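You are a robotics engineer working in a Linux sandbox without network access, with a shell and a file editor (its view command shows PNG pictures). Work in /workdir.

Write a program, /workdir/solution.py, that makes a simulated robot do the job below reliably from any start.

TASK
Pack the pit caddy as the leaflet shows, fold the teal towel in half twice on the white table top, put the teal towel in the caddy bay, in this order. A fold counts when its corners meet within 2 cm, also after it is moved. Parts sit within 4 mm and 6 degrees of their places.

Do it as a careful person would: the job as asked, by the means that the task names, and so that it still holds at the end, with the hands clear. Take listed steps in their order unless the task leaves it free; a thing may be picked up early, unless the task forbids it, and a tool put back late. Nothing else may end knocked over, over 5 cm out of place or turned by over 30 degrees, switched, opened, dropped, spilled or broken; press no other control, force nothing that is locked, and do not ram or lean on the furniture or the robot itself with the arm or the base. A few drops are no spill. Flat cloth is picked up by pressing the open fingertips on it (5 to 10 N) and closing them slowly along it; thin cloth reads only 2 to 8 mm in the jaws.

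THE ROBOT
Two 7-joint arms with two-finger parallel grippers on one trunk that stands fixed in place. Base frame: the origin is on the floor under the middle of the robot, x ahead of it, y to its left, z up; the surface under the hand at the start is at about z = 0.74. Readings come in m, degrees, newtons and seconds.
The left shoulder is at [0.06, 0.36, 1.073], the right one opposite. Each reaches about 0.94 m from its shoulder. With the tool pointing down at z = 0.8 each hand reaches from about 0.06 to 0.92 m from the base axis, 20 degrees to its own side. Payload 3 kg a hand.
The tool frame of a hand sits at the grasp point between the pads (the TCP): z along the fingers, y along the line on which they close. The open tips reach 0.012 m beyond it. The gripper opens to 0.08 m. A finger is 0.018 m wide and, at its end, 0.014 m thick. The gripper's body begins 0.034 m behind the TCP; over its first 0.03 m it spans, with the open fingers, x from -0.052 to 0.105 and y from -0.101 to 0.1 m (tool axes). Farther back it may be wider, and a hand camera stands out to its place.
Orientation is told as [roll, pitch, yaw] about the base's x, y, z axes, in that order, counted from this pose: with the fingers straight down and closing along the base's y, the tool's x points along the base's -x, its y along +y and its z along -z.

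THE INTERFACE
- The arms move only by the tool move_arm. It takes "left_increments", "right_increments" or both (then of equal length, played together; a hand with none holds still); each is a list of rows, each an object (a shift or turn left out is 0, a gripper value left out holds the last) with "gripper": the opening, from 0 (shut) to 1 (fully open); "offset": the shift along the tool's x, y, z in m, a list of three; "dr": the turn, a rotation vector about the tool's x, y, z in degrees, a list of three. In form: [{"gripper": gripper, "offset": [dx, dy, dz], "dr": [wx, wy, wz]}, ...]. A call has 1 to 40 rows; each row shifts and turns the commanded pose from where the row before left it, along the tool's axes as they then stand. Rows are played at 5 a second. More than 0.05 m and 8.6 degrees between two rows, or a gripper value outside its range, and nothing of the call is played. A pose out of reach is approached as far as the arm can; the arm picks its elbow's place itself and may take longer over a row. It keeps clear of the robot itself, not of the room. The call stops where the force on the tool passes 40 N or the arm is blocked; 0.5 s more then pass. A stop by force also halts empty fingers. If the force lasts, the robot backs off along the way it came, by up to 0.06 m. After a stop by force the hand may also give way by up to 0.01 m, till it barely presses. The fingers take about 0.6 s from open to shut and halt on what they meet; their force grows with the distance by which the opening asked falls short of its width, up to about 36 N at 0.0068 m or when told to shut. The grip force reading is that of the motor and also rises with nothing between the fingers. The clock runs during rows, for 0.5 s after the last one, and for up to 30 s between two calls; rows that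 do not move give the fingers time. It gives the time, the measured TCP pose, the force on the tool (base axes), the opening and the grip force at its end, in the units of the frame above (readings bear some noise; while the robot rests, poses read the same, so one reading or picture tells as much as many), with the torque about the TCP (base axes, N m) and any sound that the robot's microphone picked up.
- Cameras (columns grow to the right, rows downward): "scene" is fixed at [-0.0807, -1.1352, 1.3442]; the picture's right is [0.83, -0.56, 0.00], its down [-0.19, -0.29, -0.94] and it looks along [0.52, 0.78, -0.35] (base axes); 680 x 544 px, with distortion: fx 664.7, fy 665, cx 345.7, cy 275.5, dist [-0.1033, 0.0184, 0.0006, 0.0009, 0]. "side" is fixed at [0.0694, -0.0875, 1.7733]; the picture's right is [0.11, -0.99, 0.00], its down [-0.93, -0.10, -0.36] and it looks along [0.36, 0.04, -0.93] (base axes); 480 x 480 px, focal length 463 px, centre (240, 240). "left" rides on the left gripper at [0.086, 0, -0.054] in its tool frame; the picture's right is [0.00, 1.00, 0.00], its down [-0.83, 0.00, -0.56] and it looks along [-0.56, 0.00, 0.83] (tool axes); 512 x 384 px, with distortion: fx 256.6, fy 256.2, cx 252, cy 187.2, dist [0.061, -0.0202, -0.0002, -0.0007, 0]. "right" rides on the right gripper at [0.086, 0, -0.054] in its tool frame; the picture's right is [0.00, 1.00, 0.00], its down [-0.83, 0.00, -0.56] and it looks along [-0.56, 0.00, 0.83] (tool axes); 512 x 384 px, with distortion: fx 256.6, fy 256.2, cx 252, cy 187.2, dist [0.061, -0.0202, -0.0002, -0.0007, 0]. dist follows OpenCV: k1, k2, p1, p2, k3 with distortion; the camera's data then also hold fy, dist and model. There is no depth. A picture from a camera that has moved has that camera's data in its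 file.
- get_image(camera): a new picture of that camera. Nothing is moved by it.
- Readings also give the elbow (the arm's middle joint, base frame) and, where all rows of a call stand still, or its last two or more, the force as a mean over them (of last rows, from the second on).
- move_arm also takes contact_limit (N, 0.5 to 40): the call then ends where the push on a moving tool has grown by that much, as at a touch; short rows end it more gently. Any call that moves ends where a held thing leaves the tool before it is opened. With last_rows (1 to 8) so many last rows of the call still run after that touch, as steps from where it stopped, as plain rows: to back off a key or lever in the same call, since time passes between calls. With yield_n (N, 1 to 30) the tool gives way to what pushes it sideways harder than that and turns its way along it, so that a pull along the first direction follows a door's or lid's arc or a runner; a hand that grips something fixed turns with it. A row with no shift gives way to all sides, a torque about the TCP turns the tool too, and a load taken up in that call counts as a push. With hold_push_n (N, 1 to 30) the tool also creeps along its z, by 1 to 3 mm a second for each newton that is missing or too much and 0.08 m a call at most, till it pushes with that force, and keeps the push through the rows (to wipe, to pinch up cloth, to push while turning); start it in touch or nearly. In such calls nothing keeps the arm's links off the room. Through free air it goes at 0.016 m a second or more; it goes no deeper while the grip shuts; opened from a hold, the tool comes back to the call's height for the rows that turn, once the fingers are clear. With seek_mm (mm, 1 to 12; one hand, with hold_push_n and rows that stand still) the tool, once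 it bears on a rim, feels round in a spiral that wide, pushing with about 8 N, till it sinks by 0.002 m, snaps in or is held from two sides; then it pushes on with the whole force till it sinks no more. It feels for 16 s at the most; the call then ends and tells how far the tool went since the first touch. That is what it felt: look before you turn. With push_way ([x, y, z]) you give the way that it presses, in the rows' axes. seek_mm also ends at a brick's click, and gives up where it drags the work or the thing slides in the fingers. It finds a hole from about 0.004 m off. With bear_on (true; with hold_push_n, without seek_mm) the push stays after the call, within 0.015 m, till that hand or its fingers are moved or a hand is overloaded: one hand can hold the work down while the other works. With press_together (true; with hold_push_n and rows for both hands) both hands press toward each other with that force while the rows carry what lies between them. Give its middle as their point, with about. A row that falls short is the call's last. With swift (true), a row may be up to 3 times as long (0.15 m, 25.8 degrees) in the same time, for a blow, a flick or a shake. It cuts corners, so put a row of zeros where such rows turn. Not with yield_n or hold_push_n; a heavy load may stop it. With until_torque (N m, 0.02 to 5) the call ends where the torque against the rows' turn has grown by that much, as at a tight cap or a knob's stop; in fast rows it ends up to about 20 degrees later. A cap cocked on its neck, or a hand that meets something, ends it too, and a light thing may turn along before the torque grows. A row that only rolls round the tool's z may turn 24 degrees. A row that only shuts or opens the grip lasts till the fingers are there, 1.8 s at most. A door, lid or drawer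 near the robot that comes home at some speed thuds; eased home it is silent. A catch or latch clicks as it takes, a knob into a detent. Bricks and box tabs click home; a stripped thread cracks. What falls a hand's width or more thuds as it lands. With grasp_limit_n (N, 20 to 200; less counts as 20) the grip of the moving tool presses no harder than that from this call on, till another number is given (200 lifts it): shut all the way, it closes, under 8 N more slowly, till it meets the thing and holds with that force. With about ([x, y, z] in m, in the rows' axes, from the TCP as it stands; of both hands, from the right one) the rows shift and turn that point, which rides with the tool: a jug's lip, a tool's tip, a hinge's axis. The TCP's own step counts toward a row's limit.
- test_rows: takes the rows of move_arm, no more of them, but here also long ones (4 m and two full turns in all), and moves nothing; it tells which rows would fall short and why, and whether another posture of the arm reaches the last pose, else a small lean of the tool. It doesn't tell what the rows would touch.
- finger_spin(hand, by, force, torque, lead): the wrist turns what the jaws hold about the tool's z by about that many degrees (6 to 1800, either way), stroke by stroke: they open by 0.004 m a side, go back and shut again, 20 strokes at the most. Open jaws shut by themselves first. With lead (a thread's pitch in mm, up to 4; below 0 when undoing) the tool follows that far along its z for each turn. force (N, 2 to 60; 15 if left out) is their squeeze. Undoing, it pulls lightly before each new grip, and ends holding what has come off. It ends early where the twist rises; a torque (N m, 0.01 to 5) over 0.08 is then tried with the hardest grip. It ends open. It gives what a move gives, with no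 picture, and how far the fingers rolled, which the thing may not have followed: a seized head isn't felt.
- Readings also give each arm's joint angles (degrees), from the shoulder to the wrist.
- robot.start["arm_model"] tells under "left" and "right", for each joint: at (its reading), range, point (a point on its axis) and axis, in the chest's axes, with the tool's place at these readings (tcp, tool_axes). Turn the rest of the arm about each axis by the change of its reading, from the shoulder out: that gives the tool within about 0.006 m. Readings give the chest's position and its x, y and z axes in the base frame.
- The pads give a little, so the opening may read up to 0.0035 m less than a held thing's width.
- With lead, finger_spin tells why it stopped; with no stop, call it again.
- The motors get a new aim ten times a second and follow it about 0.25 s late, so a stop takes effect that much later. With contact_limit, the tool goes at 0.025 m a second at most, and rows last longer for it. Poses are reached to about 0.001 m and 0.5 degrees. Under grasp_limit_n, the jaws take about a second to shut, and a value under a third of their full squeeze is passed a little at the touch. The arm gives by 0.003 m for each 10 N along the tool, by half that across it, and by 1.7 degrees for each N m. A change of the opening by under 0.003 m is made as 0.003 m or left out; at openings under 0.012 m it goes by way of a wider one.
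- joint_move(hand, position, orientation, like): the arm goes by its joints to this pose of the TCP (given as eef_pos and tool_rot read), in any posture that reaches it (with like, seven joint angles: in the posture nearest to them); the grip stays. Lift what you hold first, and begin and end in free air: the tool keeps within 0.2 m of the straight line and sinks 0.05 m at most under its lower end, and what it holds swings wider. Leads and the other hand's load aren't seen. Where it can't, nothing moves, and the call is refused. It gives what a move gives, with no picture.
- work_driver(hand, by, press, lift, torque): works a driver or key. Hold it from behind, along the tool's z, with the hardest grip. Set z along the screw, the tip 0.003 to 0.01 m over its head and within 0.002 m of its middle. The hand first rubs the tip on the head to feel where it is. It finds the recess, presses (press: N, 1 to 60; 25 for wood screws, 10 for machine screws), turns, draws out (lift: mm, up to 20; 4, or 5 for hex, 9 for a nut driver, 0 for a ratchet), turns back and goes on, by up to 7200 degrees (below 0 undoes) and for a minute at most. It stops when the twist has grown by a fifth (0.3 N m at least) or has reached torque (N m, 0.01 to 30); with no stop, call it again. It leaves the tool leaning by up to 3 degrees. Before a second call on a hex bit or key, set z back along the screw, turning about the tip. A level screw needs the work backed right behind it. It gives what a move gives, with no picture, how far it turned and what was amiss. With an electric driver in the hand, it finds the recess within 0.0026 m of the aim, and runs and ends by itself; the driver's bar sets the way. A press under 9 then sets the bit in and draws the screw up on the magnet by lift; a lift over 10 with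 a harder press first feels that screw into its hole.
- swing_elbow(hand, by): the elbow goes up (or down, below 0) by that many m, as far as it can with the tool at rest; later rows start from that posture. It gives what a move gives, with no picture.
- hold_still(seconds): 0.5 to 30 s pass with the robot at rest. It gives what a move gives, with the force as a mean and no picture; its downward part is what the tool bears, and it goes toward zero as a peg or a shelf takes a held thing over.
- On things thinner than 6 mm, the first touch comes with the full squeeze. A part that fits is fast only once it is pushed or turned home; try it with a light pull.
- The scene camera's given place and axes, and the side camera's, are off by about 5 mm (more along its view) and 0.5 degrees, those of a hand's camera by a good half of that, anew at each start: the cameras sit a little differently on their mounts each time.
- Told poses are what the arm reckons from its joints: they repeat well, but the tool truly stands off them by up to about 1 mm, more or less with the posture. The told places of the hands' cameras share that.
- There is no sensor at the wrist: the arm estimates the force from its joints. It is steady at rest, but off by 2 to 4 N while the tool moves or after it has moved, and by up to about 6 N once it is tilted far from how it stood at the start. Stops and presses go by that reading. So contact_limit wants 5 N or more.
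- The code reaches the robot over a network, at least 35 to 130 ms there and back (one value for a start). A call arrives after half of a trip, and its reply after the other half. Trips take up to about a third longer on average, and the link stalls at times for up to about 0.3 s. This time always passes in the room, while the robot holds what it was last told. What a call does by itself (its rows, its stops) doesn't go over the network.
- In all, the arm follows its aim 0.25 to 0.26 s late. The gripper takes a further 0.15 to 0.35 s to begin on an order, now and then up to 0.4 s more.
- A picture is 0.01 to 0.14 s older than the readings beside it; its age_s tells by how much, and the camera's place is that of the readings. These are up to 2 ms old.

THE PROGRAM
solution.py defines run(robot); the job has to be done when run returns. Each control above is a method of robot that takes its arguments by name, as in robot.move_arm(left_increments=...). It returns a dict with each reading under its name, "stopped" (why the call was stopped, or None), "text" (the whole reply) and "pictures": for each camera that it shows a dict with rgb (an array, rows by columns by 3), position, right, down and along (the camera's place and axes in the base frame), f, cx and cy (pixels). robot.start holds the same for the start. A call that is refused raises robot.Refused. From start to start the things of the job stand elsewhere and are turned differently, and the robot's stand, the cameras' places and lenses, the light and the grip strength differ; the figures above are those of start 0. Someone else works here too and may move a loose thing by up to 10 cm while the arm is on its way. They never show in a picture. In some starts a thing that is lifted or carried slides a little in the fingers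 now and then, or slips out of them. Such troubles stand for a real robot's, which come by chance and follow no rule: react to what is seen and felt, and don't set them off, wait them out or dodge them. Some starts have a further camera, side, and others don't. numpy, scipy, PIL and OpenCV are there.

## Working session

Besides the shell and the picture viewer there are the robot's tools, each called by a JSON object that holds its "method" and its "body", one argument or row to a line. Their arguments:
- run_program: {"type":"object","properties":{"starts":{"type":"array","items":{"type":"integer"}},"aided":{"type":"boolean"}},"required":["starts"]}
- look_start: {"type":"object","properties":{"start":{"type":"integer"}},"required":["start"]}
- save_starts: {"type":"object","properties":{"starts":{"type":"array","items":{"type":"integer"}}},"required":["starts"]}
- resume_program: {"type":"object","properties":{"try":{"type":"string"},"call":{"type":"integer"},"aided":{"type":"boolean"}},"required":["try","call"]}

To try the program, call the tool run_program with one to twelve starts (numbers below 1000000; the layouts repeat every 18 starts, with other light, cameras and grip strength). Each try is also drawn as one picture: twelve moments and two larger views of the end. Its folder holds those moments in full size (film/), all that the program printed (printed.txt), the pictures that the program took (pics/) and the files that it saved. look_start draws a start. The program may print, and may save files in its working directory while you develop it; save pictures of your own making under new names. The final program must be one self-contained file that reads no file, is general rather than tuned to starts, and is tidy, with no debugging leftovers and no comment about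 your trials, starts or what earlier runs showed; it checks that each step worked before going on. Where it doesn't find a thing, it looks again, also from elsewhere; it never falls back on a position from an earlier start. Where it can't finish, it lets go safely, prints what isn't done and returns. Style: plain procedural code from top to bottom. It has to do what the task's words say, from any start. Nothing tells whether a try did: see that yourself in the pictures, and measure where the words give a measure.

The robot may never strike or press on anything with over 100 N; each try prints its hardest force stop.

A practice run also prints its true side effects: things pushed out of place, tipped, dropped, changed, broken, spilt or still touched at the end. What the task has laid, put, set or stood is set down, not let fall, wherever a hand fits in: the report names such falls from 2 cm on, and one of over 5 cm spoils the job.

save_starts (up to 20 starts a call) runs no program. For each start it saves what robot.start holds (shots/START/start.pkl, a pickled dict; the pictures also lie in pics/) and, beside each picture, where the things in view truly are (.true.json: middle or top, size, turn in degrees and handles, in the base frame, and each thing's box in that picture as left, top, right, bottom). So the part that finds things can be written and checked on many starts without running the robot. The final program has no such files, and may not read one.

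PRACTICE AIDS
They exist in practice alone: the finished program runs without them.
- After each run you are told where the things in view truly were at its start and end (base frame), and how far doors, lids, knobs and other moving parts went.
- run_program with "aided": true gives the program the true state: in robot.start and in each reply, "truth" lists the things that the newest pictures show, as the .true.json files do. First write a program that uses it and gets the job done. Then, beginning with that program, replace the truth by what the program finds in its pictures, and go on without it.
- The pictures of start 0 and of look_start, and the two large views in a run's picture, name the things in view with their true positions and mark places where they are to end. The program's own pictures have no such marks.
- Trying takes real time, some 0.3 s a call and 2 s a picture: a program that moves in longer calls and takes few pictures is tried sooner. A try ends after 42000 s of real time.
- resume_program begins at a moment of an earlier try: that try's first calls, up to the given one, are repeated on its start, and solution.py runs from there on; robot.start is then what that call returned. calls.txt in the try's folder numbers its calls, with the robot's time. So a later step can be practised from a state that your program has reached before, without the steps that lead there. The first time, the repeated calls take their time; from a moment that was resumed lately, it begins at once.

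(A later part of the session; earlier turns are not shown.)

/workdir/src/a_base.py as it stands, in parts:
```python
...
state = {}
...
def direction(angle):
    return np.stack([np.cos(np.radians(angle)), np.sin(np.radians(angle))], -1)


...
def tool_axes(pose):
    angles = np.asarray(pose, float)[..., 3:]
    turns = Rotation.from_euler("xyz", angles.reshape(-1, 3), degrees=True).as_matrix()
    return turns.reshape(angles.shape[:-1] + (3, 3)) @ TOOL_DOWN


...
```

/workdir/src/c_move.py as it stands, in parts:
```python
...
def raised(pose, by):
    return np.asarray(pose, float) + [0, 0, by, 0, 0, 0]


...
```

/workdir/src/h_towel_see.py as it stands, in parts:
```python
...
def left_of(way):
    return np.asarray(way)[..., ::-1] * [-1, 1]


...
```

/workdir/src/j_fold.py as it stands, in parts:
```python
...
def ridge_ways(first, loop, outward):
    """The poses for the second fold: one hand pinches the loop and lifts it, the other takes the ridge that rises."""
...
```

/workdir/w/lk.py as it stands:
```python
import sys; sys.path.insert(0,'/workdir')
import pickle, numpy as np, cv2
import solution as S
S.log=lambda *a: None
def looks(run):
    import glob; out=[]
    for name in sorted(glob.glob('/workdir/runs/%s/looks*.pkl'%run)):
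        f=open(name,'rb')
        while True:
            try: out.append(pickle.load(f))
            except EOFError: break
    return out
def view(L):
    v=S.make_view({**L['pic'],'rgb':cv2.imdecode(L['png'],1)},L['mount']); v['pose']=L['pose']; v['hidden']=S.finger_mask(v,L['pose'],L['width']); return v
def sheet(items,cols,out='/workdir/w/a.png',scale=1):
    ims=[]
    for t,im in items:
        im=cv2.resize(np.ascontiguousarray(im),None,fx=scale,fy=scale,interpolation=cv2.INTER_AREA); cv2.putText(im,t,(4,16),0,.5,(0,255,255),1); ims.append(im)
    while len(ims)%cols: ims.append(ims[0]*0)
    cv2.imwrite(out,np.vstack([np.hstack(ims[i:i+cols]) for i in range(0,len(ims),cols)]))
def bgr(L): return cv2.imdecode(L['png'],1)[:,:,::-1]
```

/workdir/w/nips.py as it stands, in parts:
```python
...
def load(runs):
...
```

View /workdir/w/a.png

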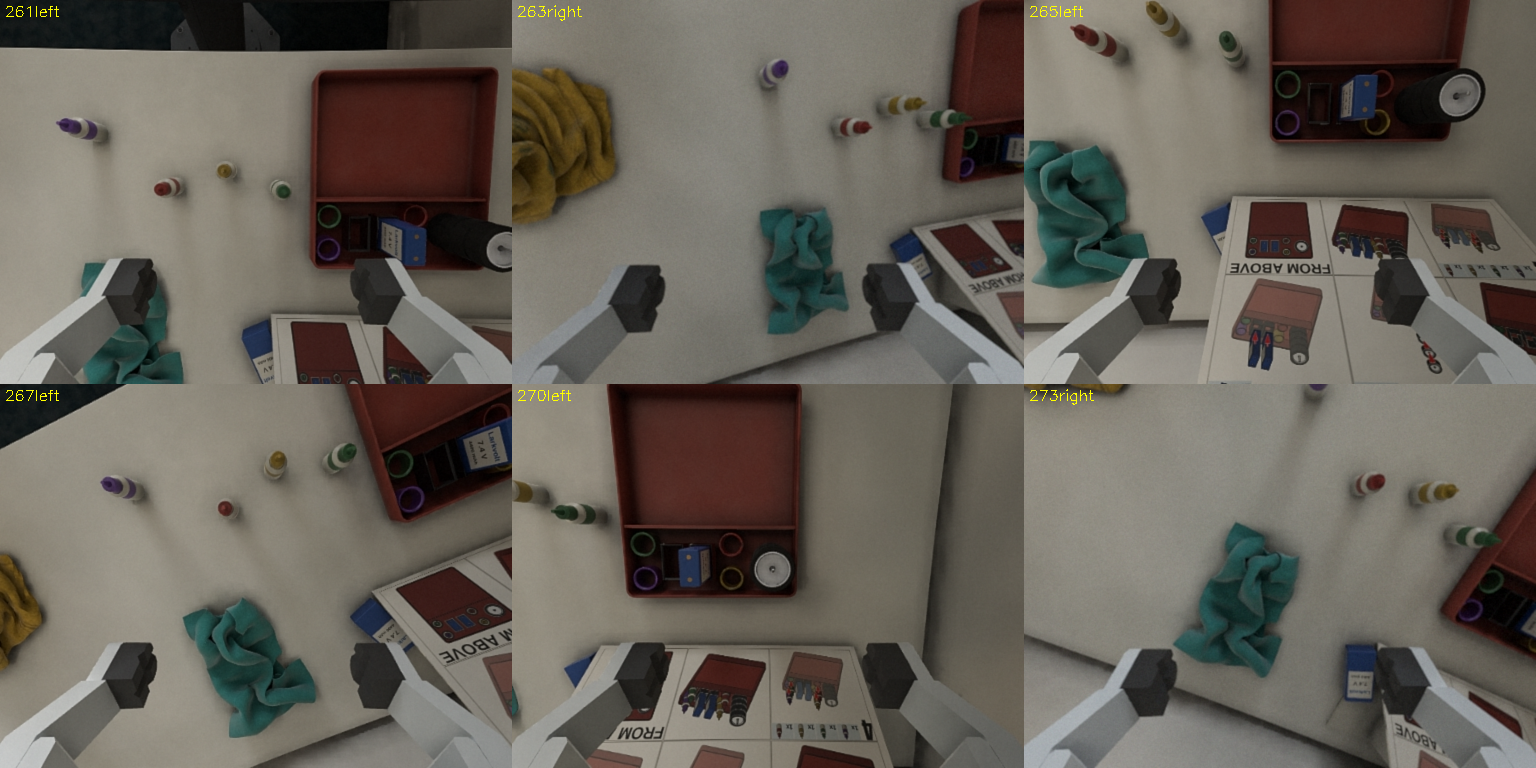

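```bash
cd /workdir/runs; grep -n -A24 "> fold_across" 105_start110/log.txt | cut -c1-300 | head -64; cat ../w/t80.py
```

```text
655: 754 1059.4 > fold_across  [ 0.4046 -0.1562] [-0.9843 -0.1767]
656- 755 1059.4  in_reach -> True 
657- 760 1065.2  SWING fold_across left [0.337, 0.2188, 1.173] [0.331, 0.2108, 1.178] [  18.   60.   34.   62.   -8.   81. -126.] [  22.   58.   28.   62.   -3.   81. -128.]
658- 761 1066.2  edge_near view761r [ 0.4046 -0.1562] [-0.9843 -0.1767] -> [ 0.4027 -0.1566] 
659- 761 1066.2  > take_ridge  right [ 0.4027 -0.1566] [-0.9843 -0.1767]
660- 763 1067.9     move None [] [r, [ 0.4037 -0.1554  0.7592], [ 1.6 -0.6 -0.4], 0.0446]
661- 764 1069.5     move None [] [r, [ 0.4039 -0.1563  0.7542], [ 0.8 -0.8  6.5], 0.0046, [-0.31  0.15 -0.17], [  0.1 -14.7  10.2]]
662- 765 1079.2    nip  {right:[  0.4042  -0.1563   0.7539   0.     -15.      10.1758]} -> True {left:0.0451,right:0.0046} 
663- 765 1079.2   pinch_loop -> True 
664- 766 1079.2   TEXT right hand out of reach, approached as far as the arm can: row 3 (row 3: joint 3 at its end (1 is at the shoulder); short by 0.005 m and 1.0 degrees)
665- 767 1080.4   SWING take_ridge right [0.198, -0.256, 1.35] [0.199, -0.2571, 1.35] [-135.  -18.  164.  158.  -21.   -5.   40.] [-136.  -18.  164.  158.  -21.   -5.   40.]
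666- 768 1081.2   TEXT right hand out of reach, approached as far as the arm can: row 1 (row 1: joint 3 at its end (1 is at the shoulder); short by 0.008 m and 2.0 degrees)
667- 768 1082.0  take_ridge -> False 
668- 768 1082.0  RIDGE right False {left:0.0451,right:0.0046} {left:[   0.5807   -0.1251    0.8771   -0.      -26.1    -170.    ],right:[ 0.4038 -0.1565  0.7838  0.1    -9.7    10.2   ]}
669- 768 1082.0  > give_up 
670- 771 1085.5  give_up -> None 
671- 771 1085.5 fold_across -> True 
672- 773 1088.0 SWING mind_elbow right [0.0301, -0.504, 1.365] [0.0389, -0.4259, 1.392] [-131.   31.  121.  145.  -33.   47.    3.] [-154.   20.  143.  146.  -13.   42.  -11.]
673- 775 1090.2 SWING mind_elbow right [0.045, -0.437, 1.39] [0.0498, -0.4129, 1.395] [-148.   20.  135.  141.  -14.   45.  -13.] [-159.   17.  146.  142.   -8.   44.  -18.]
674- 776 1091.3 SWING stand_back left [0.3139, 0.207, 1.209] [0.2988, 0.188, 1.214] [  23.   52.   30.   48.   -2.  100. -124.] [  34.   50.    7.   47.   14.  100. -130.]
675- 777 1092.7 SWING stand_back right [0.0498, -0.4129, 1.395] [0.0498, -0.4129, 1.395] [-159.   17.  146.  142.   -8.   44.  -18.] [-159.   17.  146.  142.   -8.   44.  -18.]
676- 780 1096.7 SWING mind_elbow right [0.047, -0.4329, 1.391] [0.0519, -0.4072, 1.396] [-150.   19.  137.  137.  -15.   58.  -11.] [-163.   16.  149.  137.  -10.   56.  -15.]
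677- 784 1101.9 SWING mind_elbow right [0.0611, -0.4419, 1.389] [0.067, -0.4161, 1.395] [-142.   18.  128.  128.  -18.   78.   -7.] [-154.   14.  139.  128.  -14.   77.  -10.]
678- 787 1105.1 UNWIND unwind right [0.075, -0.4219, 1.393] [0.0878, -0.3759, 1.398] [-148.   14.  132.  124.  -14.   85.   -9.] [-12.  -9.  -7. 125.  -7.  83. -16.]
679- 793 1116.3 TRUE [ 0.48   0.05   0.741  0.483  0.051  0.749  0.555 -0.317  0.745  0.553 -0.323  0.741] [0.009 0.375 0.007 0.38  0.375 0.381]
--
817: 958 1394.9 > fold_across  [ 0.5557 -0.1182] [0.508  0.8614]
818- 959 1394.9  in_reach -> True 
819- 961 1397.8  SWING fold_across right [0.1338, -0.341, 1.39] [0.1338, -0.341, 1.39] [  18.   -1.   -4.  156.   72.   19. -112.] [  18.   -1.   -4.  156.   72.   19. -112.]
820- 962 1398.7  edge_near view962l [ 0.5557 -0.1182] [0.508  0.8614] -> [ 0.5565 -0.117 ] 
821- 962 1398.7  > take_ridge  left [ 0.5565 -0.117 ] [0.508  0.8614]
822- 964 1400.1     move None [] [l, [ 0.5565 -0.1176  0.7592], [ 0.6 -1.5  1.7], 0.0451]
823- 965 1401.7     move None [] [l, [ 0.5564 -0.1178  0.7545], [-1.2 -0.8  6.2], 0.0016, [ 0.01 -0.04  0.14], [   0.2  -15.1 -120.6]]
824- 966 1407.6    nip  {left:[   0.5557   -0.1183    0.7539    0.      -15.     -120.5297]} -> True {left:0.0016,right:0.0446} 
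825- 970 1411.6     move None [] [l, [ 0.554  -0.1214  0.759 ], [ 0.1 -0.5  1.6], 0.0446]
826- 971 1413.1     move None [] [l, [ 0.5542 -0.1218  0.7561], [ 0.4 -1.6  5.3], 0.0051, [0.01 0.02 0.15], [   0.   -15.  -120.6]]
827- 972 1423.3    nip  {left:[   0.5542   -0.1209    0.7539    0.      -15.     -120.5297]} -> True {left:0.0035,right:0.0446} 
828- 972 1423.3   pinch_loop -> True 
829- 976 1430.7   in_reach -> True 
830- 977 1430.7   TEXT right hand out of reach, approached as far as the arm can: row 11 (row 11: joint 6, 7 at its end (1 is at the shoulder); short by 0.008 m and 2.0 degrees)
831- 978 1435.0   SWING mind_elbow right [0.226, -0.4409, 1.343] [0.226, -0.4409, 1.343] [ -51.   27.   72.  122.  161.  -32. -210.] [ -51.   27.   72.  122.  161.  -32. -209.]
832- 978 1435.9  take_ridge -> True 
833- 978 1435.9  RIDGE left True {left:0.0035,right:0.0038} {left:[   0.5562   -0.1185    0.9718   -0.2     -14.3    -120.5   ],right:[  0.4958  -0.219    0.9533  -0.7    -23.3     59.5   ]}
834- 979 1435.9    short: left hand would fall short: row 4, 5 (row 4: the arm would meet the other arm; short by 0.047 m and 14.0 degrees; another posture 
835- 979 1435.9   in_reach -> False 
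836- 980 1435.9    short: left hand would fall short: row 4, 5 (row 4: the arm would meet the other arm; short by 0.022 m and 8.0 degrees; another posture o
837- 980 1435.9   in_reach -> False 
838- 981 1435.9    short: left hand would fall short: row 4, 5, 6 (row 4: the arm would meet the other arm; short by 0.05 m and 16.0 degrees; another postur
839- 981 1435.9   in_reach -> False 
840- 982 1435.9    short: left hand would fall short: row 5, 6, 7, 8 (row 5: the arm would meet the other arm; short by 0.151 m and 0.0 degrees; another pos
841- 982 1435.9   in_reach -> False 
--
1118:1299 1980.7 > fold_across  [ 0.5467 -0.1146] [0.495  0.8689]
1119-1300 1980.7  in_reach -> True 
1120-1302 1984.2  SWING fold_across right [0.1302, -0.3411, 1.392] [0.129, -0.3408, 1.392] [  13.   -2.    2.  157.   72.   19. -113.] [  13.   -2.    2.  157.   72.   19. -113.]
1121-1303 1985.1  edge_near view1303l [ 0.5467 -0.1146] [0.495  0.8689] -> [ 0.5477 -0.1129] 
1122-1303 1985.1  > take_ridge  left [ 0.5477 -0.1129] [0.495  0.8689]
1123-1305 1986.7     move None [] [l, [ 0.5469 -0.1142  0.759 ], [ 1.5 -2.9  2.5], 0.0448]
1124-1306 1988.2     move None [] [l, [ 0.547  -0.1147  0.7545], [ 1.5 -1.3  4.9], 0.0016, [0.08 0.   0.  ], [   0.3  -15.  -119.6]]
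1125-1307 1992.5    nip  {left:[   0.5469   -0.1142    0.7539    0.      -15.     -119.6679]} -> True {left:0.0016,right:0.0451} 
1126-1311 1996.5     move None [] [l, [ 0.5453 -0.1175  0.7594], [ 2.1 -0.9  2. ], 0.0451]
1127-1312 1998.1     move None [] [l, [ 0.545  -0.1169  0.7564], [0.6 0.3 5.5], 0.0046, [ 0.07 -0.08  0.15], [   0.   -15.1 -119.4]]
1128-1313 2008.3    nip  {left:[   0.5454   -0.1168    0.7539    0.      -15.     -119.6679]} -> True {left:0.0016,right:0.0451} 
1129-1317 2012.5     move None [] [l, [ 0.5442 -0.1197  0.7586], [ 0.8 -1.3  3.1], 0.0446]
from lk import *
import re,glob
def arr(s): return np.array([float(x) for x in re.findall(r'-?\d+\.?\d*(?:e-?\d+)?',s)])
rows=[]; S.state["table"]=.74
for d in sorted(glob.glob('/workdir/runs/10[1-9]_*')+glob.glob('/workdir/runs/09[67]_*')):
    Ls=open(d+'/log.txt').read().splitlines()
    for i,l in enumerate(Ls):
        if '> take_ridge' not in l: continue
        first=l.split()[4]; a=arr(l[l.index('['):]); loop,out=a[:2],a[2:4]; sec=S.OTHER[first]
        j=next((k for k in range(i,len(Ls)) if 'fold_across ->' in Ls[k]),len(Ls)); blk=Ls[i:j]
        if not any('take_ridge' in b and 'True' in b for b in blk): continue
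        sw=[b for b in Ls[i-4:i] if 'SWING fold_across' in b]
        take=S.ridge_ways(first,loop,out)[sec][2]; f=S.tool_axes(take)[:,2]; fl=take[:3]-.207*f-S.SHOULDERS[sec]; r=S.unit(fl[:2])
        tilt=np.degrees(np.arcsin([f[:2]@r,f[:2]@S.left_of(r)]))
        rows.append((10+100*S.length(fl)-tilt[0],'%s %s loop %.2f %.2f out %4.0f stretch %.3f tilt %3.0f %3.0f eff %.2f %s %s %s'%(d[-11:],first[0],*loop,S.heading(out),S.length(fl),*tilt,S.ridge_effort(first,loop,out),arr(sw[-1][sw[-1].rindex('['):]).astype(int)[3:] if sw else '','OOR'*any('out of reach' in b for b in blk),'GIVEUP'*any('give_up' in b for b in blk)+' short%d'%sum('short:' in b for b in blk))))
for b,t in sorted(rows): print('%3.0f'%b,t)
```

```bash
cd /workdir; python3 - <<'E'
import pickle,glob
f=sorted(glob.glob('shots/*/start.pkl'))[0]
s=pickle.load(open(f,'rb'))
import pprint; print(f); print(s['arm_model']['right'])
E
ls w/*.py | tr '\n' ' '
```

```text
shots/0/start.pkl
{'at': [-2.74, -6.61, 0.92, 125.36, 0.1, 61.26, -1.95], 'range': [[-164.0, 164.0], [-99.0, 99.0], [-164.0, 164.0], [6.0, 174.0], [-164.0, 164.0], [-33.0, 179.0], [-209.0, 119.0]], 'point': [[0.06, -0.36, 0.0], [0.06, -0.36, 0.0], [0.0237, -0.3583, 0.3139], [0.1056, -0.3609, 0.3234], [0.4817, -0.3731, 0.2111], [0.4817, -0.3731, 0.2111], [0.5697, -0.376, 0.1041]], 'axis': [[0.0, 0.0, 1.0], [0.0478, 0.9989, 0.0], [-0.115, 0.0055, 0.9933], [0.0319, 0.9995, -0.0018], [0.8763, -0.0288, -0.4809], [0.0327, 0.9995, -0.0003], [-0.0001, -0.0003, -1.0]], 'slides': [False, False, False, False, False, False, False], 'tcp': [0.5696, -0.376, 0.0041], 'tool_axes': [[-1.0, -0.0013, 0.0001], [-0.0013, 1.0, -0.0003], [-0.0001, -0.0003, -1.0]]}
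w/aided1.py w/armfit.py w/cam.py w/ck.py w/d0.py w/d1.py w/d10.py w/d2.py w/d3.py w/d4.py w/d5.py w/d6.py w/d7.py w/d8.py w/d9.py w/dev.py w/ds.py w/e0.py w/e1.py w/e1_margin.py w/e2.py w/e3.py w/e4.py w/e5.py w/ed.py w/exp.py w/exp_arm.py w/folds.py w/lg.py w/lib.py w/lint.py w/lk.py w/mine.py w/mont.py w/mp.py w/nips.py w/p1.py w/p10.py w/p11.py w/p2.py w/p20.py w/p21.py w/p22.py w/p3.py w/p30.py w/p31.py w/p4.py w/p5.py w/p6.py w/p7.py w/p8.py w/p9.py w/padfit.py w/picks.py w/rounds.py w/see.py w/see2.py w/seq.py w/sheet.py w/sol_prev.py w/spikes.py w/strip.py w/t1.py w/t10.py w/t11.py w/t12.py w/t13.py w/t14.py w/t15.py w/t16.py w/t17.py w/t18.py w/t19.py w/t2.py w/t20.py w/t3.py w/t30.py w/t31.py w/t32.py w/t33.py w/t34.py w/t35.py w/t4.py w/t40.py w/t41.py w/t42.py w/t43.py w/t44.py w/t45.py w/t46.py w/t47.py w/t48.py w/t49.py w/t5.py w/t50.py w/t51.py w/t52.py w/t53.py w/t54.py w/t55.py w/t56.py w/t57.py w/t58.py w/t59.py w/t6.py w/t60.py w/t61.py w/t62.py w/t63.py w/t64.py w/t65.py w/t66.py w/t67.py w/t7.py w/t70.py w/t71.py w/t72.py w/t73.py w/t74.py w/t75.py w/t76.py w/t77.py w/t78.py w/t79.py w/t8.py w/t80.py w/t81.py w/t82.py w/t83.py w/t9.py w/tr.py w/truth.py 
```

```bash
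cd /workdir/w; cat > ik.py <<'E'
from lk import *
from scipy.spatial.transform import Rotation as R
M=pickle.load(open('/workdir/shots/0/start.pkl','rb'))['arm_model']
CH=np.array([0,0,1.0728])
def fk(hand,q):
    m=M[hand]; Rm=np.eye(3); t=np.zeros(3); P=[];A=[]
    for p,a,q0,qq in zip(m['point'],m['axis'],m['at'],q):
        pw=Rm@p+t; aw=Rm@a; P.append(pw);A.append(aw)
        r=R.from_rotvec(aw*np.radians(qq-q0)).as_matrix(); Rm=r@Rm; t=r@(t-pw)+pw
    tcp=Rm@m['tcp']+t; ax=Rm@np.array(m['tool_axes']).T
    P=np.array(P);A=np.array(A)
    J=np.vstack([np.cross(A,tcp-P).T,A.T])
    return tcp+CH,ax,J,P+CH
def track(hand,q,poses,null=0.0,W=np.ones(7),rest=np.array([0,0,0,130,0,80,-45.])):
    q=np.array(q,float); out=[]; rng=np.array(M[hand]['range'])
    for pose in poses:
        for it in range(8):
            p,ax,J,_=fk(hand,q); e=np.r_[pose[:3]-p,R.from_matrix(S.tool_axes(pose)@ax.T).as_rotvec()]
            Jw=J*W; Ji=W[:,None]*(Jw.T@np.linalg.inv(Jw@Jw.T+1e-5*np.eye(6))); dq=Ji@e
            if it==0: dq+=null*(np.eye(7)-Ji@J)@np.radians(rest-q)
            q=np.clip(q+np.degrees(dq),*rng.T)
        out.append(np.r_[q,np.linalg.norm(e[:3])*1000])
    return np.array(out)
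def fine(ps,n=8): return np.vstack([np.linspace(a,b,n+1)[1:] for a,b in zip(ps,ps[1:])])
E
cat > t84.py <<'E'
from ik import *
np.set_printoptions(suppress=True,precision=3,linewidth=200)
S.state['table']=.74
loop=np.array([.5565,-.117]); out=np.array([.508,.8614]); w=S.ridge_ways('left',loop,out)
q=[18,-1,-4,156,72,19,-112]
print(fk('right',q)[0],w['right'][0])
pivot=S.raised(w['left'][1],.135); pose=S.raised(w['right'][2],.135)
tilt=R.from_rotvec(np.r_[S.left_of(out),0]*22,degrees=True)
lev=np.r_[pivot[:3]+tilt.apply(pose[:3]-pivot[:3]),0,-20,pose[5]]
path=fine([S.raised(w['right'][0],.02),w['right'][1],w['right'][2],lev],5)
for null in (0,.03,.1):
    print(null); print(track('right',q,path,null).round())
E
python3 t84.py; python3 t80.py
```

```text
[ 0.465 -0.274  0.876] [  0.466  -0.271   0.857   0.    -26.     59.471]
0
[[  19.    1.   -4.  154.   78.   19. -118.    0.]
 [  19.    3.   -3.  153.   84.   20. -124.    0.]
 [  19.    5.   -3.  151.   89.   21. -128.    0.]
 [  19.    7.   -3.  150.   94.   22. -133.    0.]
 [  18.    9.   -3.  149.   98.   23. -137.    0.]
 [  18.   11.   -3.  147.  102.   24. -141.    0.]
 [  18.   14.   -2.  146.  105.   25. -144.    0.]
 [  18.   16.   -2.  144.  109.   27. -147.    0.]
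 [  18.   18.   -2.  143.  111.   28. -150.    0.]
 [  18.   20.   -2.  142.  114.   30. -152.    0.]
 [  19.   13.   -1.  144.  104.   24. -140.    0.]
 [  20.    7.   -0.  147.   88.   20. -123.    0.]
 [  21.   -0.   -1.  150.   68.   19. -103.    0.]
 [  20.   -7.   -2.  152.   46.   22.  -82.    0.]
 [  18.  -12.   -1.  152.   29.   28.  -67.    0.]]
0.03
[[  18.    1.   -3.  154.   78.   19. -118.    0.]
 [  18.    3.   -3.  153.   84.   20. -124.    0.]
 [  18.    5.   -2.  151.   89.   21. -128.    0.]
 [  17.    7.   -2.  150.   93.   22. -133.    0.]
 [  17.    9.   -1.  149.   98.   23. -137.    0.]
 [  17.   11.   -1.  147.  102.   24. -141.    0.]
 [  17.   14.   -1.  146.  105.   25. -144.    0.]
 [  17.   16.   -1.  144.  108.   26. -147.    0.]
 [  17.   18.   -1.  143.  111.   28. -150.    0.]
 [  17.   20.   -1.  142.  114.   29. -153.    0.]
 [  18.   13.    0.  144.  104.   23. -140.    0.]
 [  19.    7.    1.  147.   88.   20. -123.    0.]
 [  19.   -0.    1.  150.   68.   19. -103.    0.]
 [  18.   -6.   -0.  152.   46.   22.  -82.    0.]
 [  16.  -12.    1.  152.   30.   29.  -68.    0.]]
0.1
[[  18.    1.   -3.  154.   78.   19. -118.    0.]
 [  17.    3.   -1.  153.   84.   20. -123.    0.]
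 [  16.    5.   -0.  151.   89.   20. -128.    0.]
 [  15.    7.    1.  150.   93.   21. -133.    0.]
 [  14.    9.    1.  149.   98.   22. -137.    0.]
 [  14.   11.    2.  147.  102.   23. -141.    0.]
 [  14.   14.    2.  146.  105.   24. -145.    0.]
 [  14.   16.    2.  144.  108.   26. -148.    0.]
 [  15.   18.    1.  143.  111.   27. -150.    0.]
 [  15.   20.    1.  142.  114.   29. -153.    0.]
 [  17.   13.    1.  144.  104.   23. -140.    0.]
 [  18.    7.    2.  147.   88.   20. -123.    0.]
 [  18.   -0.    2.  150.   68.   19. -103.    0.]
 [  17.   -6.    2.  152.   46.   22.  -83.    0.]
 [  14.  -12.    3.  152.   30.   29.  -68.    0.]]
 20 05_start116 l loop 0.55 0.03 out   60 stretch 0.424 tilt  32  21 eff 0.99 [148  76   9 -99]   short1
 20 05_start116 l loop 0.54 0.03 out   61 stretch 0.420 tilt  32  22 eff 0.99 [ 149   77    9 -100]   short1
 23 103_start84 l loop 0.55 -0.07 out   59 stretch 0.396 tilt  26  28 eff 0.99 [ 154  103   26 -139]   short1
 24 05_start117 l loop 0.55 -0.07 out   60 stretch 0.392 tilt  25  29 eff 0.99 [ 155   75   16 -109]   short0
 24 103_start81 l loop 0.55 -0.07 out   60 stretch 0.397 tilt  26  28 eff 0.99 [ 154  102   27 -139]   short0
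 24 101_start63 l loop 0.55 -0.07 out   60 stretch 0.400 tilt  26  28 eff 0.99 [ 154  102   26 -139] OOR GIVEUP short15
 24 104_start99 l loop 0.55 -0.07 out   60 stretch 0.394 tilt  25  29 eff 0.99 [ 155   76   16 -110]   short0
 24 103_start84 l loop 0.55 -0.08 out   60 stretch 0.391 tilt  25  29 eff 0.99 [ 155  100   27 -138]   short1
 24 104_start99 l loop 0.55 -0.07 out   61 stretch 0.395 tilt  25  29 eff 0.99 [ 155   76   17 -111] OOR GIVEUP short15
 26 096_start45 l loop 0.55 -0.10 out   60 stretch 0.387 tilt  23  31 eff 0.97    short0
 27 05_start110 l loop 0.55 -0.11 out   60 stretch 0.388 tilt  22  32 eff 0.91 [ 157   72   19 -113] OOR GIVEUP short15
 27 102_start74 l loop 0.55 -0.12 out   60 stretch 0.386 tilt  22  32 eff 0.92 [ 157   94   31 -139] OOR GIVEUP short15
 27 05_start110 l loop 0.56 -0.12 out   59 stretch 0.393 tilt  22  31 eff 0.89 [ 156   72   19 -112] OOR GIVEUP short15
 27 05_start120 l loop 0.55 -0.12 out   60 stretch 0.390 tilt  22  32 eff 0.90 [ 156   72   20 -113] OOR GIVEUP short15
 27 096_start43 l loop 0.60 -0.02 out   61 stretch 0.451 tilt  28  26 eff 0.88    short0
 28 096_start43 l loop 0.57 -0.10 out   60 stretch 0.414 tilt  23  30 eff 0.85    short0
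 28 05_start122 l loop 0.68 0.01 out   10 stretch 0.518 tilt  33 -19 eff 0.84 [137 -33   4  61]   short0
 28 096_start43 l loop 0.57 -0.10 out   60 stretch 0.410 tilt  23  31 eff 0.84    short0
 29 103_start85 l loop 0.60 -0.08 out   60 stretch 0.435 tilt  25  29 eff 0.83 [ 147   96   25 -135] OOR GIVEUP short15
 30 104_start87 l loop 0.58 -0.07 out   63 stretch 0.428 tilt  23  31 eff 0.79 [ 150   68   18 -108]   short0
 30 101_start69 l loop 0.57 -0.12 out   60 stretch 0.410 tilt  21  32 eff 0.82 [ 152   92   30 -137]   short0
 30 101_start65 l loop 0.57 -0.13 out   60 stretch 0.409 tilt  21  32 eff 0.82 [ 152   92   31 -137]   short0
 30 101_start67 l loop 0.58 -0.13 out   60 stretch 0.411 tilt  21  32 eff 0.82 [ 152   91   30 -136]   short0
 30 101_start62 l loop 0.60 -0.03 out    0 stretch 0.460 tilt  26 -28 eff 0.77 [149 -52  -8 108]   short0
 30 104_start87 l loop 0.60 -0.07 out   61 stretch 0.443 tilt  24  30 eff 0.77 [ 147   66   16 -105]   short0
 30 097_start51 l loop 0.58 -0.12 out   60 stretch 0.414 tilt  21  32 eff 0.80    short0
 30 096_start44 l loop 0.60 -0.03 out    0 stretch 0.457 tilt  25 -29 eff 0.76    short0
 31 097_start51 l loop 0.57 -0.12 out   61 stretch 0.412 tilt  20  33 eff 0.82    short0
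 31 096_start49 l loop 0.58 -0.14 out   59 stretch 0.411 tilt  20  33 eff 0.82    short0
 32 097_start56 l loop 0.55 -0.17 out   59 stretch 0.387 tilt  17  35 eff 0.97    short1
 32 104_start88 r loop 0.67 -0.06 out  -10 stretch 0.540 tilt  32  22 eff 0.67 [129 -58  15  83]   short0
 32 101_start66 l loop 0.55 -0.18 out   60 stretch 0.385 tilt  16  35 eff 0.99 [ 157   86   34 -139]   short1
 32 097_start56 l loop 0.55 -0.18 out   60 stretch 0.390 tilt  17  35 eff 0.96    short1
 32 104_start90 l loop 0.60 -0.12 out   60 stretch 0.436 tilt  21  32 eff 0.70 [ 149   65   20 -109]   short0
 33 097_start56 l loop 0.55 -0.17 out   60 stretch 0.390 tilt  16  35 eff 0.97    short1
 33 104_start91 l loop 0.60 -0.12 out   61 stretch 0.438 tilt  21  32 eff 0.70 [ 148   67   23 -111]   short1
 33 096_start42 l loop 0.58 -0.01 out   -0 stretch 0.463 tilt  23 -30 eff 0.64    short0
 33 104_start89 l loop 0.61 -0.12 out   60 stretch 0.443 tilt  21  32 eff 0.67 [ 147   64   20 -108]   short1
 33 096_start38 l loop 0.57 -0.17 out   60 stretch 0.404 tilt  17  35 eff 0.90    short0
 33 097_start60 l loop 0.57 -0.01 out   -0 stretch 0.461 tilt  23 -31 eff 0.63    short0
 33 102_start71 l loop 0.60 -0.12 out   61 stretch 0.440 tilt  21  32 eff 0.69 [ 147   88   30 -135]   short1
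 34 101_start68 l loop 0.63 -0.01 out   -0 stretch 0.495 tilt  26 -28 eff 0.74 [139 -67   0 119]   short0
 34 097_start53 l loop 0.58 -0.16 out   60 stretch 0.413 tilt  18  35 eff 0.85    short1
 34 104_start95 l loop 0.60 -0.12 out   62 stretch 0.438 tilt  20  33 eff 0.71 [ 148   64   22 -110]   short0
 34 096_start41 l loop 0.58 -0.17 out   60 stretch 0.413 tilt  17  35 eff 0.85   GIVEUP short0
 34 102_start75 l loop 0.67 0.07 out   10 stretch 0.553 tilt  31 -22 eff 0.65 [124 -81   1 118]   short0
 34 097_start58 l loop 0.57 -0.17 out   60 stretch 0.409 tilt  17  35 eff 0.88    short1
 34 097_start58 l loop 0.57 -0.17 out   60 stretch 0.410 tilt  17  35 eff 0.88    short0
 34 097_start54 l loop 0.57 -0.18 out   60 stretch 0.408 tilt  17  35 eff 0.89    short0
 34 097_start59 l loop 0.57 -0.17 out   60 stretch 0.409 tilt  17  35 eff 0.88    short0
 34 096_start48 l loop 0.55 -0.20 out   60 stretch 0.392 tilt  15  36 eff 0.98    short0
 34 097_start55 l loop 0.58 -0.17 out   60 stretch 0.412 tilt  17  35 eff 0.86    short4
 34 097_start58 l loop 0.57 -0.17 out   60 stretch 0.411 tilt  17  35 eff 0.87    short0
 34 102_start72 l loop 0.60 -0.15 out   60 stretch 0.431 tilt  19  34 eff 0.75 [ 149   84   32 -135]   short5
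 35 103_start85 l loop 0.62 -0.12 out   60 stretch 0.456 tilt  21  32 eff 0.62 [ 145   86   29 -133]   short0
 35 097_start54 l loop 0.57 -0.17 out   60 stretch 0.409 tilt  16  35 eff 0.88  OOR GIVEUP short7
 35 096_start40 l loop 0.57 -0.17 out   60 stretch 0.412 tilt  16  35 eff 0.87   GIVEUP short0
 35 097_start53 l loop 0.57 -0.17 out   60 stretch 0.413 tilt  17  35 eff 0.86  OOR GIVEUP short7
 35 096_start40 l loop 0.58 -0.17 out   61 stretch 0.416 tilt  17  35 eff 0.85    short0
 35 103_start70 r loop 0.67 -0.08 out  -10 stretch 0.560 tilt  31  23 eff 0.67 [124 -96  24 119]   short0
 36 097_start50 l loop 0.63 0.01 out   -0 stretch 0.511 tilt  25 -29 eff 0.80    short0
 37 103_start86 l loop 0.65 0.02 out   -0 stretch 0.523 tilt  26 -28 eff 0.87 [133 -70   8 118]   short0
 40 097_start57 l loop 0.62 0.04 out   -1 stretch 0.531 tilt  23 -30 eff 0.88    short0
 41 097_start52 r loop 0.65 -0.06 out   -0 stretch 0.556 tilt  25  29 eff 0.98    short0
 60 101_start65 r loop 0.60 -0.14 out   10 stretch 0.629 tilt  13  37 eff 1.21 [111 -61  42 119]   short0
 76 04_start102 r loop 0.49 -0.33 out -120 stretch 0.738 tilt   7 -39 eff 0.82 [ 81  25  50 -95]   short0
 79 102_start71 r loop 0.60 -0.21 out   20 stretch 0.731 tilt   4  40 eff 1.25 [ 82 -48  59 114]  GIVEUP short0
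 79 102_start76 r loop 0.61 -0.21 out   20 stretch 0.733 tilt   4  40 eff 1.25 [ 81 -51  61 116]  GIVEUP short0
100 05_start113 r loop 0.44 -0.26 out -150 stretch 0.776 tilt -13 -37 eff 0.90 [  61    6   72 -112]   short0
100 101_start65 r loop 0.46 -0.16 out -150 stretch 0.738 tilt -17 -35 eff 0.79 [  64   24   83 -127]   short0
101 104_start91 r loop 0.44 -0.26 out -150 stretch 0.781 tilt -13 -37 eff 0.93 [  58    6   74 -112]   short0
102 096_start46 r loop 0.48 -0.14 out -149 stretch 0.739 tilt -18 -34 eff 0.72    short0
102 101_start63 r loop 0.46 -0.16 out -151 stretch 0.746 tilt -17 -35 eff 0.77 [  62   20   83 -126]   short0
104 096_start39 r loop 0.43 0.04 out -160 stretch 0.651 tilt -29 -25 eff 0.80   GIVEUP short0
104 05_start114 r loop 0.43 -0.03 out -161 stretch 0.683 tilt -26 -28 eff 0.68 [  91    8   69 -137]   short0
105 104_start93 l loop 0.44 0.05 out  160 stretch 0.700 tilt -25  29 eff 0.69 [  88    8   69 -134]   short0
105 103_start80 r loop 0.44 -0.03 out -160 stretch 0.691 tilt -26 -28 eff 0.66 [  78   22   86 -143]   short0
106 104_start99 r loop 0.44 -0.11 out -159 stretch 0.727 tilt -23 -31 eff 0.75 [  80    4   71 -128]   short0
106 104_start92 r loop 0.41 -0.21 out -160 stretch 0.768 tilt -19 -34 eff 0.92 [  62    7   76 -122]   short2
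106 104_start88 r loop 0.46 -0.05 out -158 stretch 0.711 tilt -25 -29 eff 0.66 [  83   15   72 -138]   short0
106 102_start78 r loop 0.44 -0.03 out -162 stretch 0.696 tilt -27 -27 eff 0.67 [  75   12   86 -138]   short0
107 05_start109 r loop 0.41 -0.24 out -161 stretch 0.785 tilt -18 -34 eff 1.01 [  49    0   81 -118]   short1
107 05_start109 r loop 0.42 -0.24 out -160 stretch 0.787 tilt -18 -34 eff 1.02 [  52    7   80 -120]   short5
107 104_start88 r loop 0.46 -0.04 out -159 stretch 0.711 tilt -26 -28 eff 0.63 [  83   17   73 -141]   short0
107 05_start124 r loop 0.46 -0.05 out -160 stretch 0.717 tilt -25 -29 eff 0.66 [  80    7   73 -134]   short0
108 05_start124 r loop 0.47 -0.05 out -160 stretch 0.723 tilt -26 -28 eff 0.65 [  80    8   73 -135]   short0
111 096_start45 r loop 0.43 -0.06 out -170 stretch 0.727 tilt -29 -25 eff 0.81    short0
112 103_start85 r loop 0.41 -0.11 out -172 stretch 0.749 tilt -27 -27 eff 0.81 [  46    5   99 -135]   short0
113 104_start83 r loop 0.44 -0.10 out -170 stretch 0.757 tilt -28 -27 eff 0.80 [  64   -1   81 -134]   short0
116 05_start111 l loop 0.41 0.11 out  179 stretch 0.767 tilt -30  24 eff 0.91 [  60   -7   85 -136]   short0
```

```bash
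cd /workdir/w; cat > t85.py <<'E'
from ik import *
np.set_printoptions(suppress=True,precision=3,linewidth=200)
S.state['table']=.74
for loop,out,q in [((.5565,-.117),60,[18,-1,-4,156,72,19,-112]),((.55,-.07),60,[22,-1,-4,155,76,17,-111]),((.6,-.03),0,[35,5,0,149,-52,-8,108]),((.68,.01),10,[30,15,0,137,-33,4,61])]:
  loop=np.array(loop); out=S.direction(out); w=S.ridge_ways('left',loop,out)
  pivot=S.raised(w['left'][1],.135); pose=S.raised(w['right'][2],.135)
  tilt=R.from_rotvec(np.r_[S.left_of(out),0]*22,degrees=True)
  lev=np.r_[pivot[:3]+tilt.apply(pose[:3]-pivot[:3]),0,-20,pose[5]]
  q=track('right',q,[S.raised(w['right'][0],.02)]*3)[-1,:7]
  for W in ([1,1,1,1,1,1,1],[1,1,1,1,.5,.5,.5],[1,1,1,1,.3,.3,.3],[1,1,1,1,.15,.3,.15]):
    for name,mid in (('direct',[]),('raise',[pose])):
        path=np.vstack([fine([S.raised(w['right'][0],.02),w['right'][1],w['right'][2]],4),fine([w['right'][2],*mid,lev],12//(1+len(mid)))])
        T=track('right',q,path,0.02,np.array(W,float)); print(loop,W[4],name,T[7].round(),T[-1].round(),np.abs(T[8:,5]).min().round(),T[:,7].max().round())
E
python3 t85.py
```

```text
[ 0.556 -0.117] 1 direct [  17.   20.   -1.  142.  113.   29. -152.    0.] [ 14. -12.   2. 151.  30.  29. -69.   0.] 19.0 0.0
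[ 0.556 -0.117] 1 raise [  17.   20.   -1.  142.  113.   29. -152.    0.] [ 10. -12.   7. 151.  32.  29. -70.   0.] 23.0 0.0
[ 0.556 -0.117] 0.5 direct [  17.   20.   -1.  142.  113.   29. -152.    0.] [ 11. -12.   6. 151.  31.  29. -70.   0.] 19.0 0.0
[ 0.556 -0.117] 0.5 raise [  17.   20.   -1.  142.  113.   29. -152.    0.] [ -3. -12.  19. 151.  36.  31. -73.   0.] 24.0 0.0
[ 0.556 -0.117] 0.3 direct [  16.   20.    0.  142.  113.   29. -153.    0.] [  6. -12.  11. 151.  33.  30. -71.   0.] 19.0 0.0
[ 0.556 -0.117] 0.3 raise [  16.   20.    0.  142.  113.   29. -153.    0.] [-21. -14.  38. 150.  43.  34. -78.   0.] 24.0 0.0
[ 0.556 -0.117] 0.15 direct [  17.   20.   -1.  142.  113.   29. -152.    0.] [-16. -14.  33. 150.  41.  33. -76.   0.] 19.0 0.0
[ 0.556 -0.117] 0.15 raise [  17.   20.   -1.  142.  113.   29. -152.    0.] [-49. -26.  65. 148.  59.  44. -88.   0.] 25.0 0.0
[ 0.55 -0.07] 1 direct [  24.   21.   -1.  140.  120.   27. -153.    0.] [ 19. -10.   3. 151.  29.  27. -62.   0.] 16.0 0.0
[ 0.55 -0.07] 1 raise [  24.   21.   -1.  140.  120.   27. -153.    0.] [ 15. -10.   7. 150.  30.  27. -63.   0.] 19.0 0.0
[ 0.55 -0.07] 0.5 direct [  26.   21.   -3.  140.  120.   28. -152.    0.] [ 18. -10.   4. 150.  29.  27. -62.   0.] 16.0 0.0
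[ 0.55 -0.07] 0.5 raise [  26.   21.   -3.  140.  120.   28. -152.    0.] [  5. -11.  18. 150.  34.  28. -65.   0.] 19.0 0.0
[ 0.55 -0.07] 0.3 direct [  29.   21.   -6.  140.  120.   29. -151.    0.] [ 16. -10.   6. 150.  30.  27. -63.   0.] 16.0 0.0
[ 0.55 -0.07] 0.3 raise [  29.   21.   -6.  140.  120.   29. -151.    0.] [-11. -12.  35. 149.  40.  30. -69.   0.] 19.0 0.0
[ 0.55 -0.07] 0.15 direct [  44.   22.  -21.  141.  120.   33. -148.    0.] [ -4. -11.  27. 150.  37.  29. -67.   0.] 16.0 0.0
[ 0.55 -0.07] 0.15 raise [  44.   22.  -21.  141.  120.   33. -148.    0.] [-39. -20.  62. 148.  54.  37. -79.   0.] 19.0 0.0
[ 0.6  -0.03] 1 direct [  13.   29.   26.  130. -113.   35.  119.    0.] [-21.   0.  60. 138. -27.  29.  62.   0.] 27.0 0.0
[ 0.6  -0.03] 1 raise [  13.   29.   26.  130. -113.   35.  119.    0.] [-24.   0.  63. 138. -27.  29.  62.   0.] 26.0 0.0
[ 0.6  -0.03] 0.5 direct [ -22.   50.   61.  133. -121.   59.  119.    1.] [-46.  52.  95. 133. -80.  67.  91.   0.] 62.0 1.0
[ 0.6  -0.03] 0.5 raise [ -22.   50.   61.  133. -121.   59.  119.    1.] [-45.  55.  95. 133. -81.  70.  91.   0.] 64.0 1.0
[ 0.6  -0.03] 0.3 direct [102.  59. -66. 135. -53. -20. 118.   0.] [ 43.   0.  -4. 138. -27.  28.  62.   0.] 2.0 0.0
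[ 0.6  -0.03] 0.3 raise [102.  59. -66. 135. -53. -20. 118.   0.] [ 78.   0. -39. 138. -27.  28.  61.   0.] 2.0 0.0
[ 0.6  -0.03] 0.15 direct [102.  56. -63. 137. -44. -19. 108.   0.] [ 27.   0.  12. 138. -27.  28.  62.   0.] 1.0 0.0
[ 0.6  -0.03] 0.15 raise [102.  56. -63. 137. -44. -19. 108.   0.] [ 72.   0. -33. 138. -27.  28.  62.   0.] 0.0 0.0
[0.68 0.01] 1 direct [ 86.  61. -60. 121. -53. -25. 105.   0.] [ 33.  11.   2. 125. -20.  27.  41.   0.] 2.0 0.0
[0.68 0.01] 1 raise [ 86.  61. -60. 121. -53. -25. 105.   0.] [ 47.  11. -11. 126. -15.  26.  38.   0.] 3.0 0.0
[0.68 0.01] 0.5 direct [ 82.  54. -53. 125. -36. -21.  84.   0.] [ 30.  11.   5. 125. -21.  27.  42.   0.] 1.0 0.0
[0.68 0.01] 0.5 raise [ 82.  54. -53. 125. -36. -21.  84.   0.] [ 40.  11.  -4. 125. -17.  27.  40.   0.] 1.0 0.0
[0.68 0.01] 0.3 direct [ 81.  53. -51. 125. -32. -21.  80.   0.] [ 25.  11.  10. 125. -23.  28.  43.   0.] 1.0 0.0
[0.68 0.01] 0.3 raise [ 81.  53. -51. 125. -32. -21.  80.   0.] [ 31.  11.   4. 125. -20.  27.  42.   0.] 0.0 0.0
[0.68 0.01] 0.15 direct [ 81.  53. -50. 126. -29. -21.  76.   0.] [ 20.  11.  16. 125. -25.  28.  45.   0.] 2.0 0.0
[0.68 0.01] 0.15 raise [ 81.  53. -50. 126. -29. -21.  76.   0.] [ 22.  11.  13. 125. -24.  28.  44.   0.] 0.0 0.0
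```

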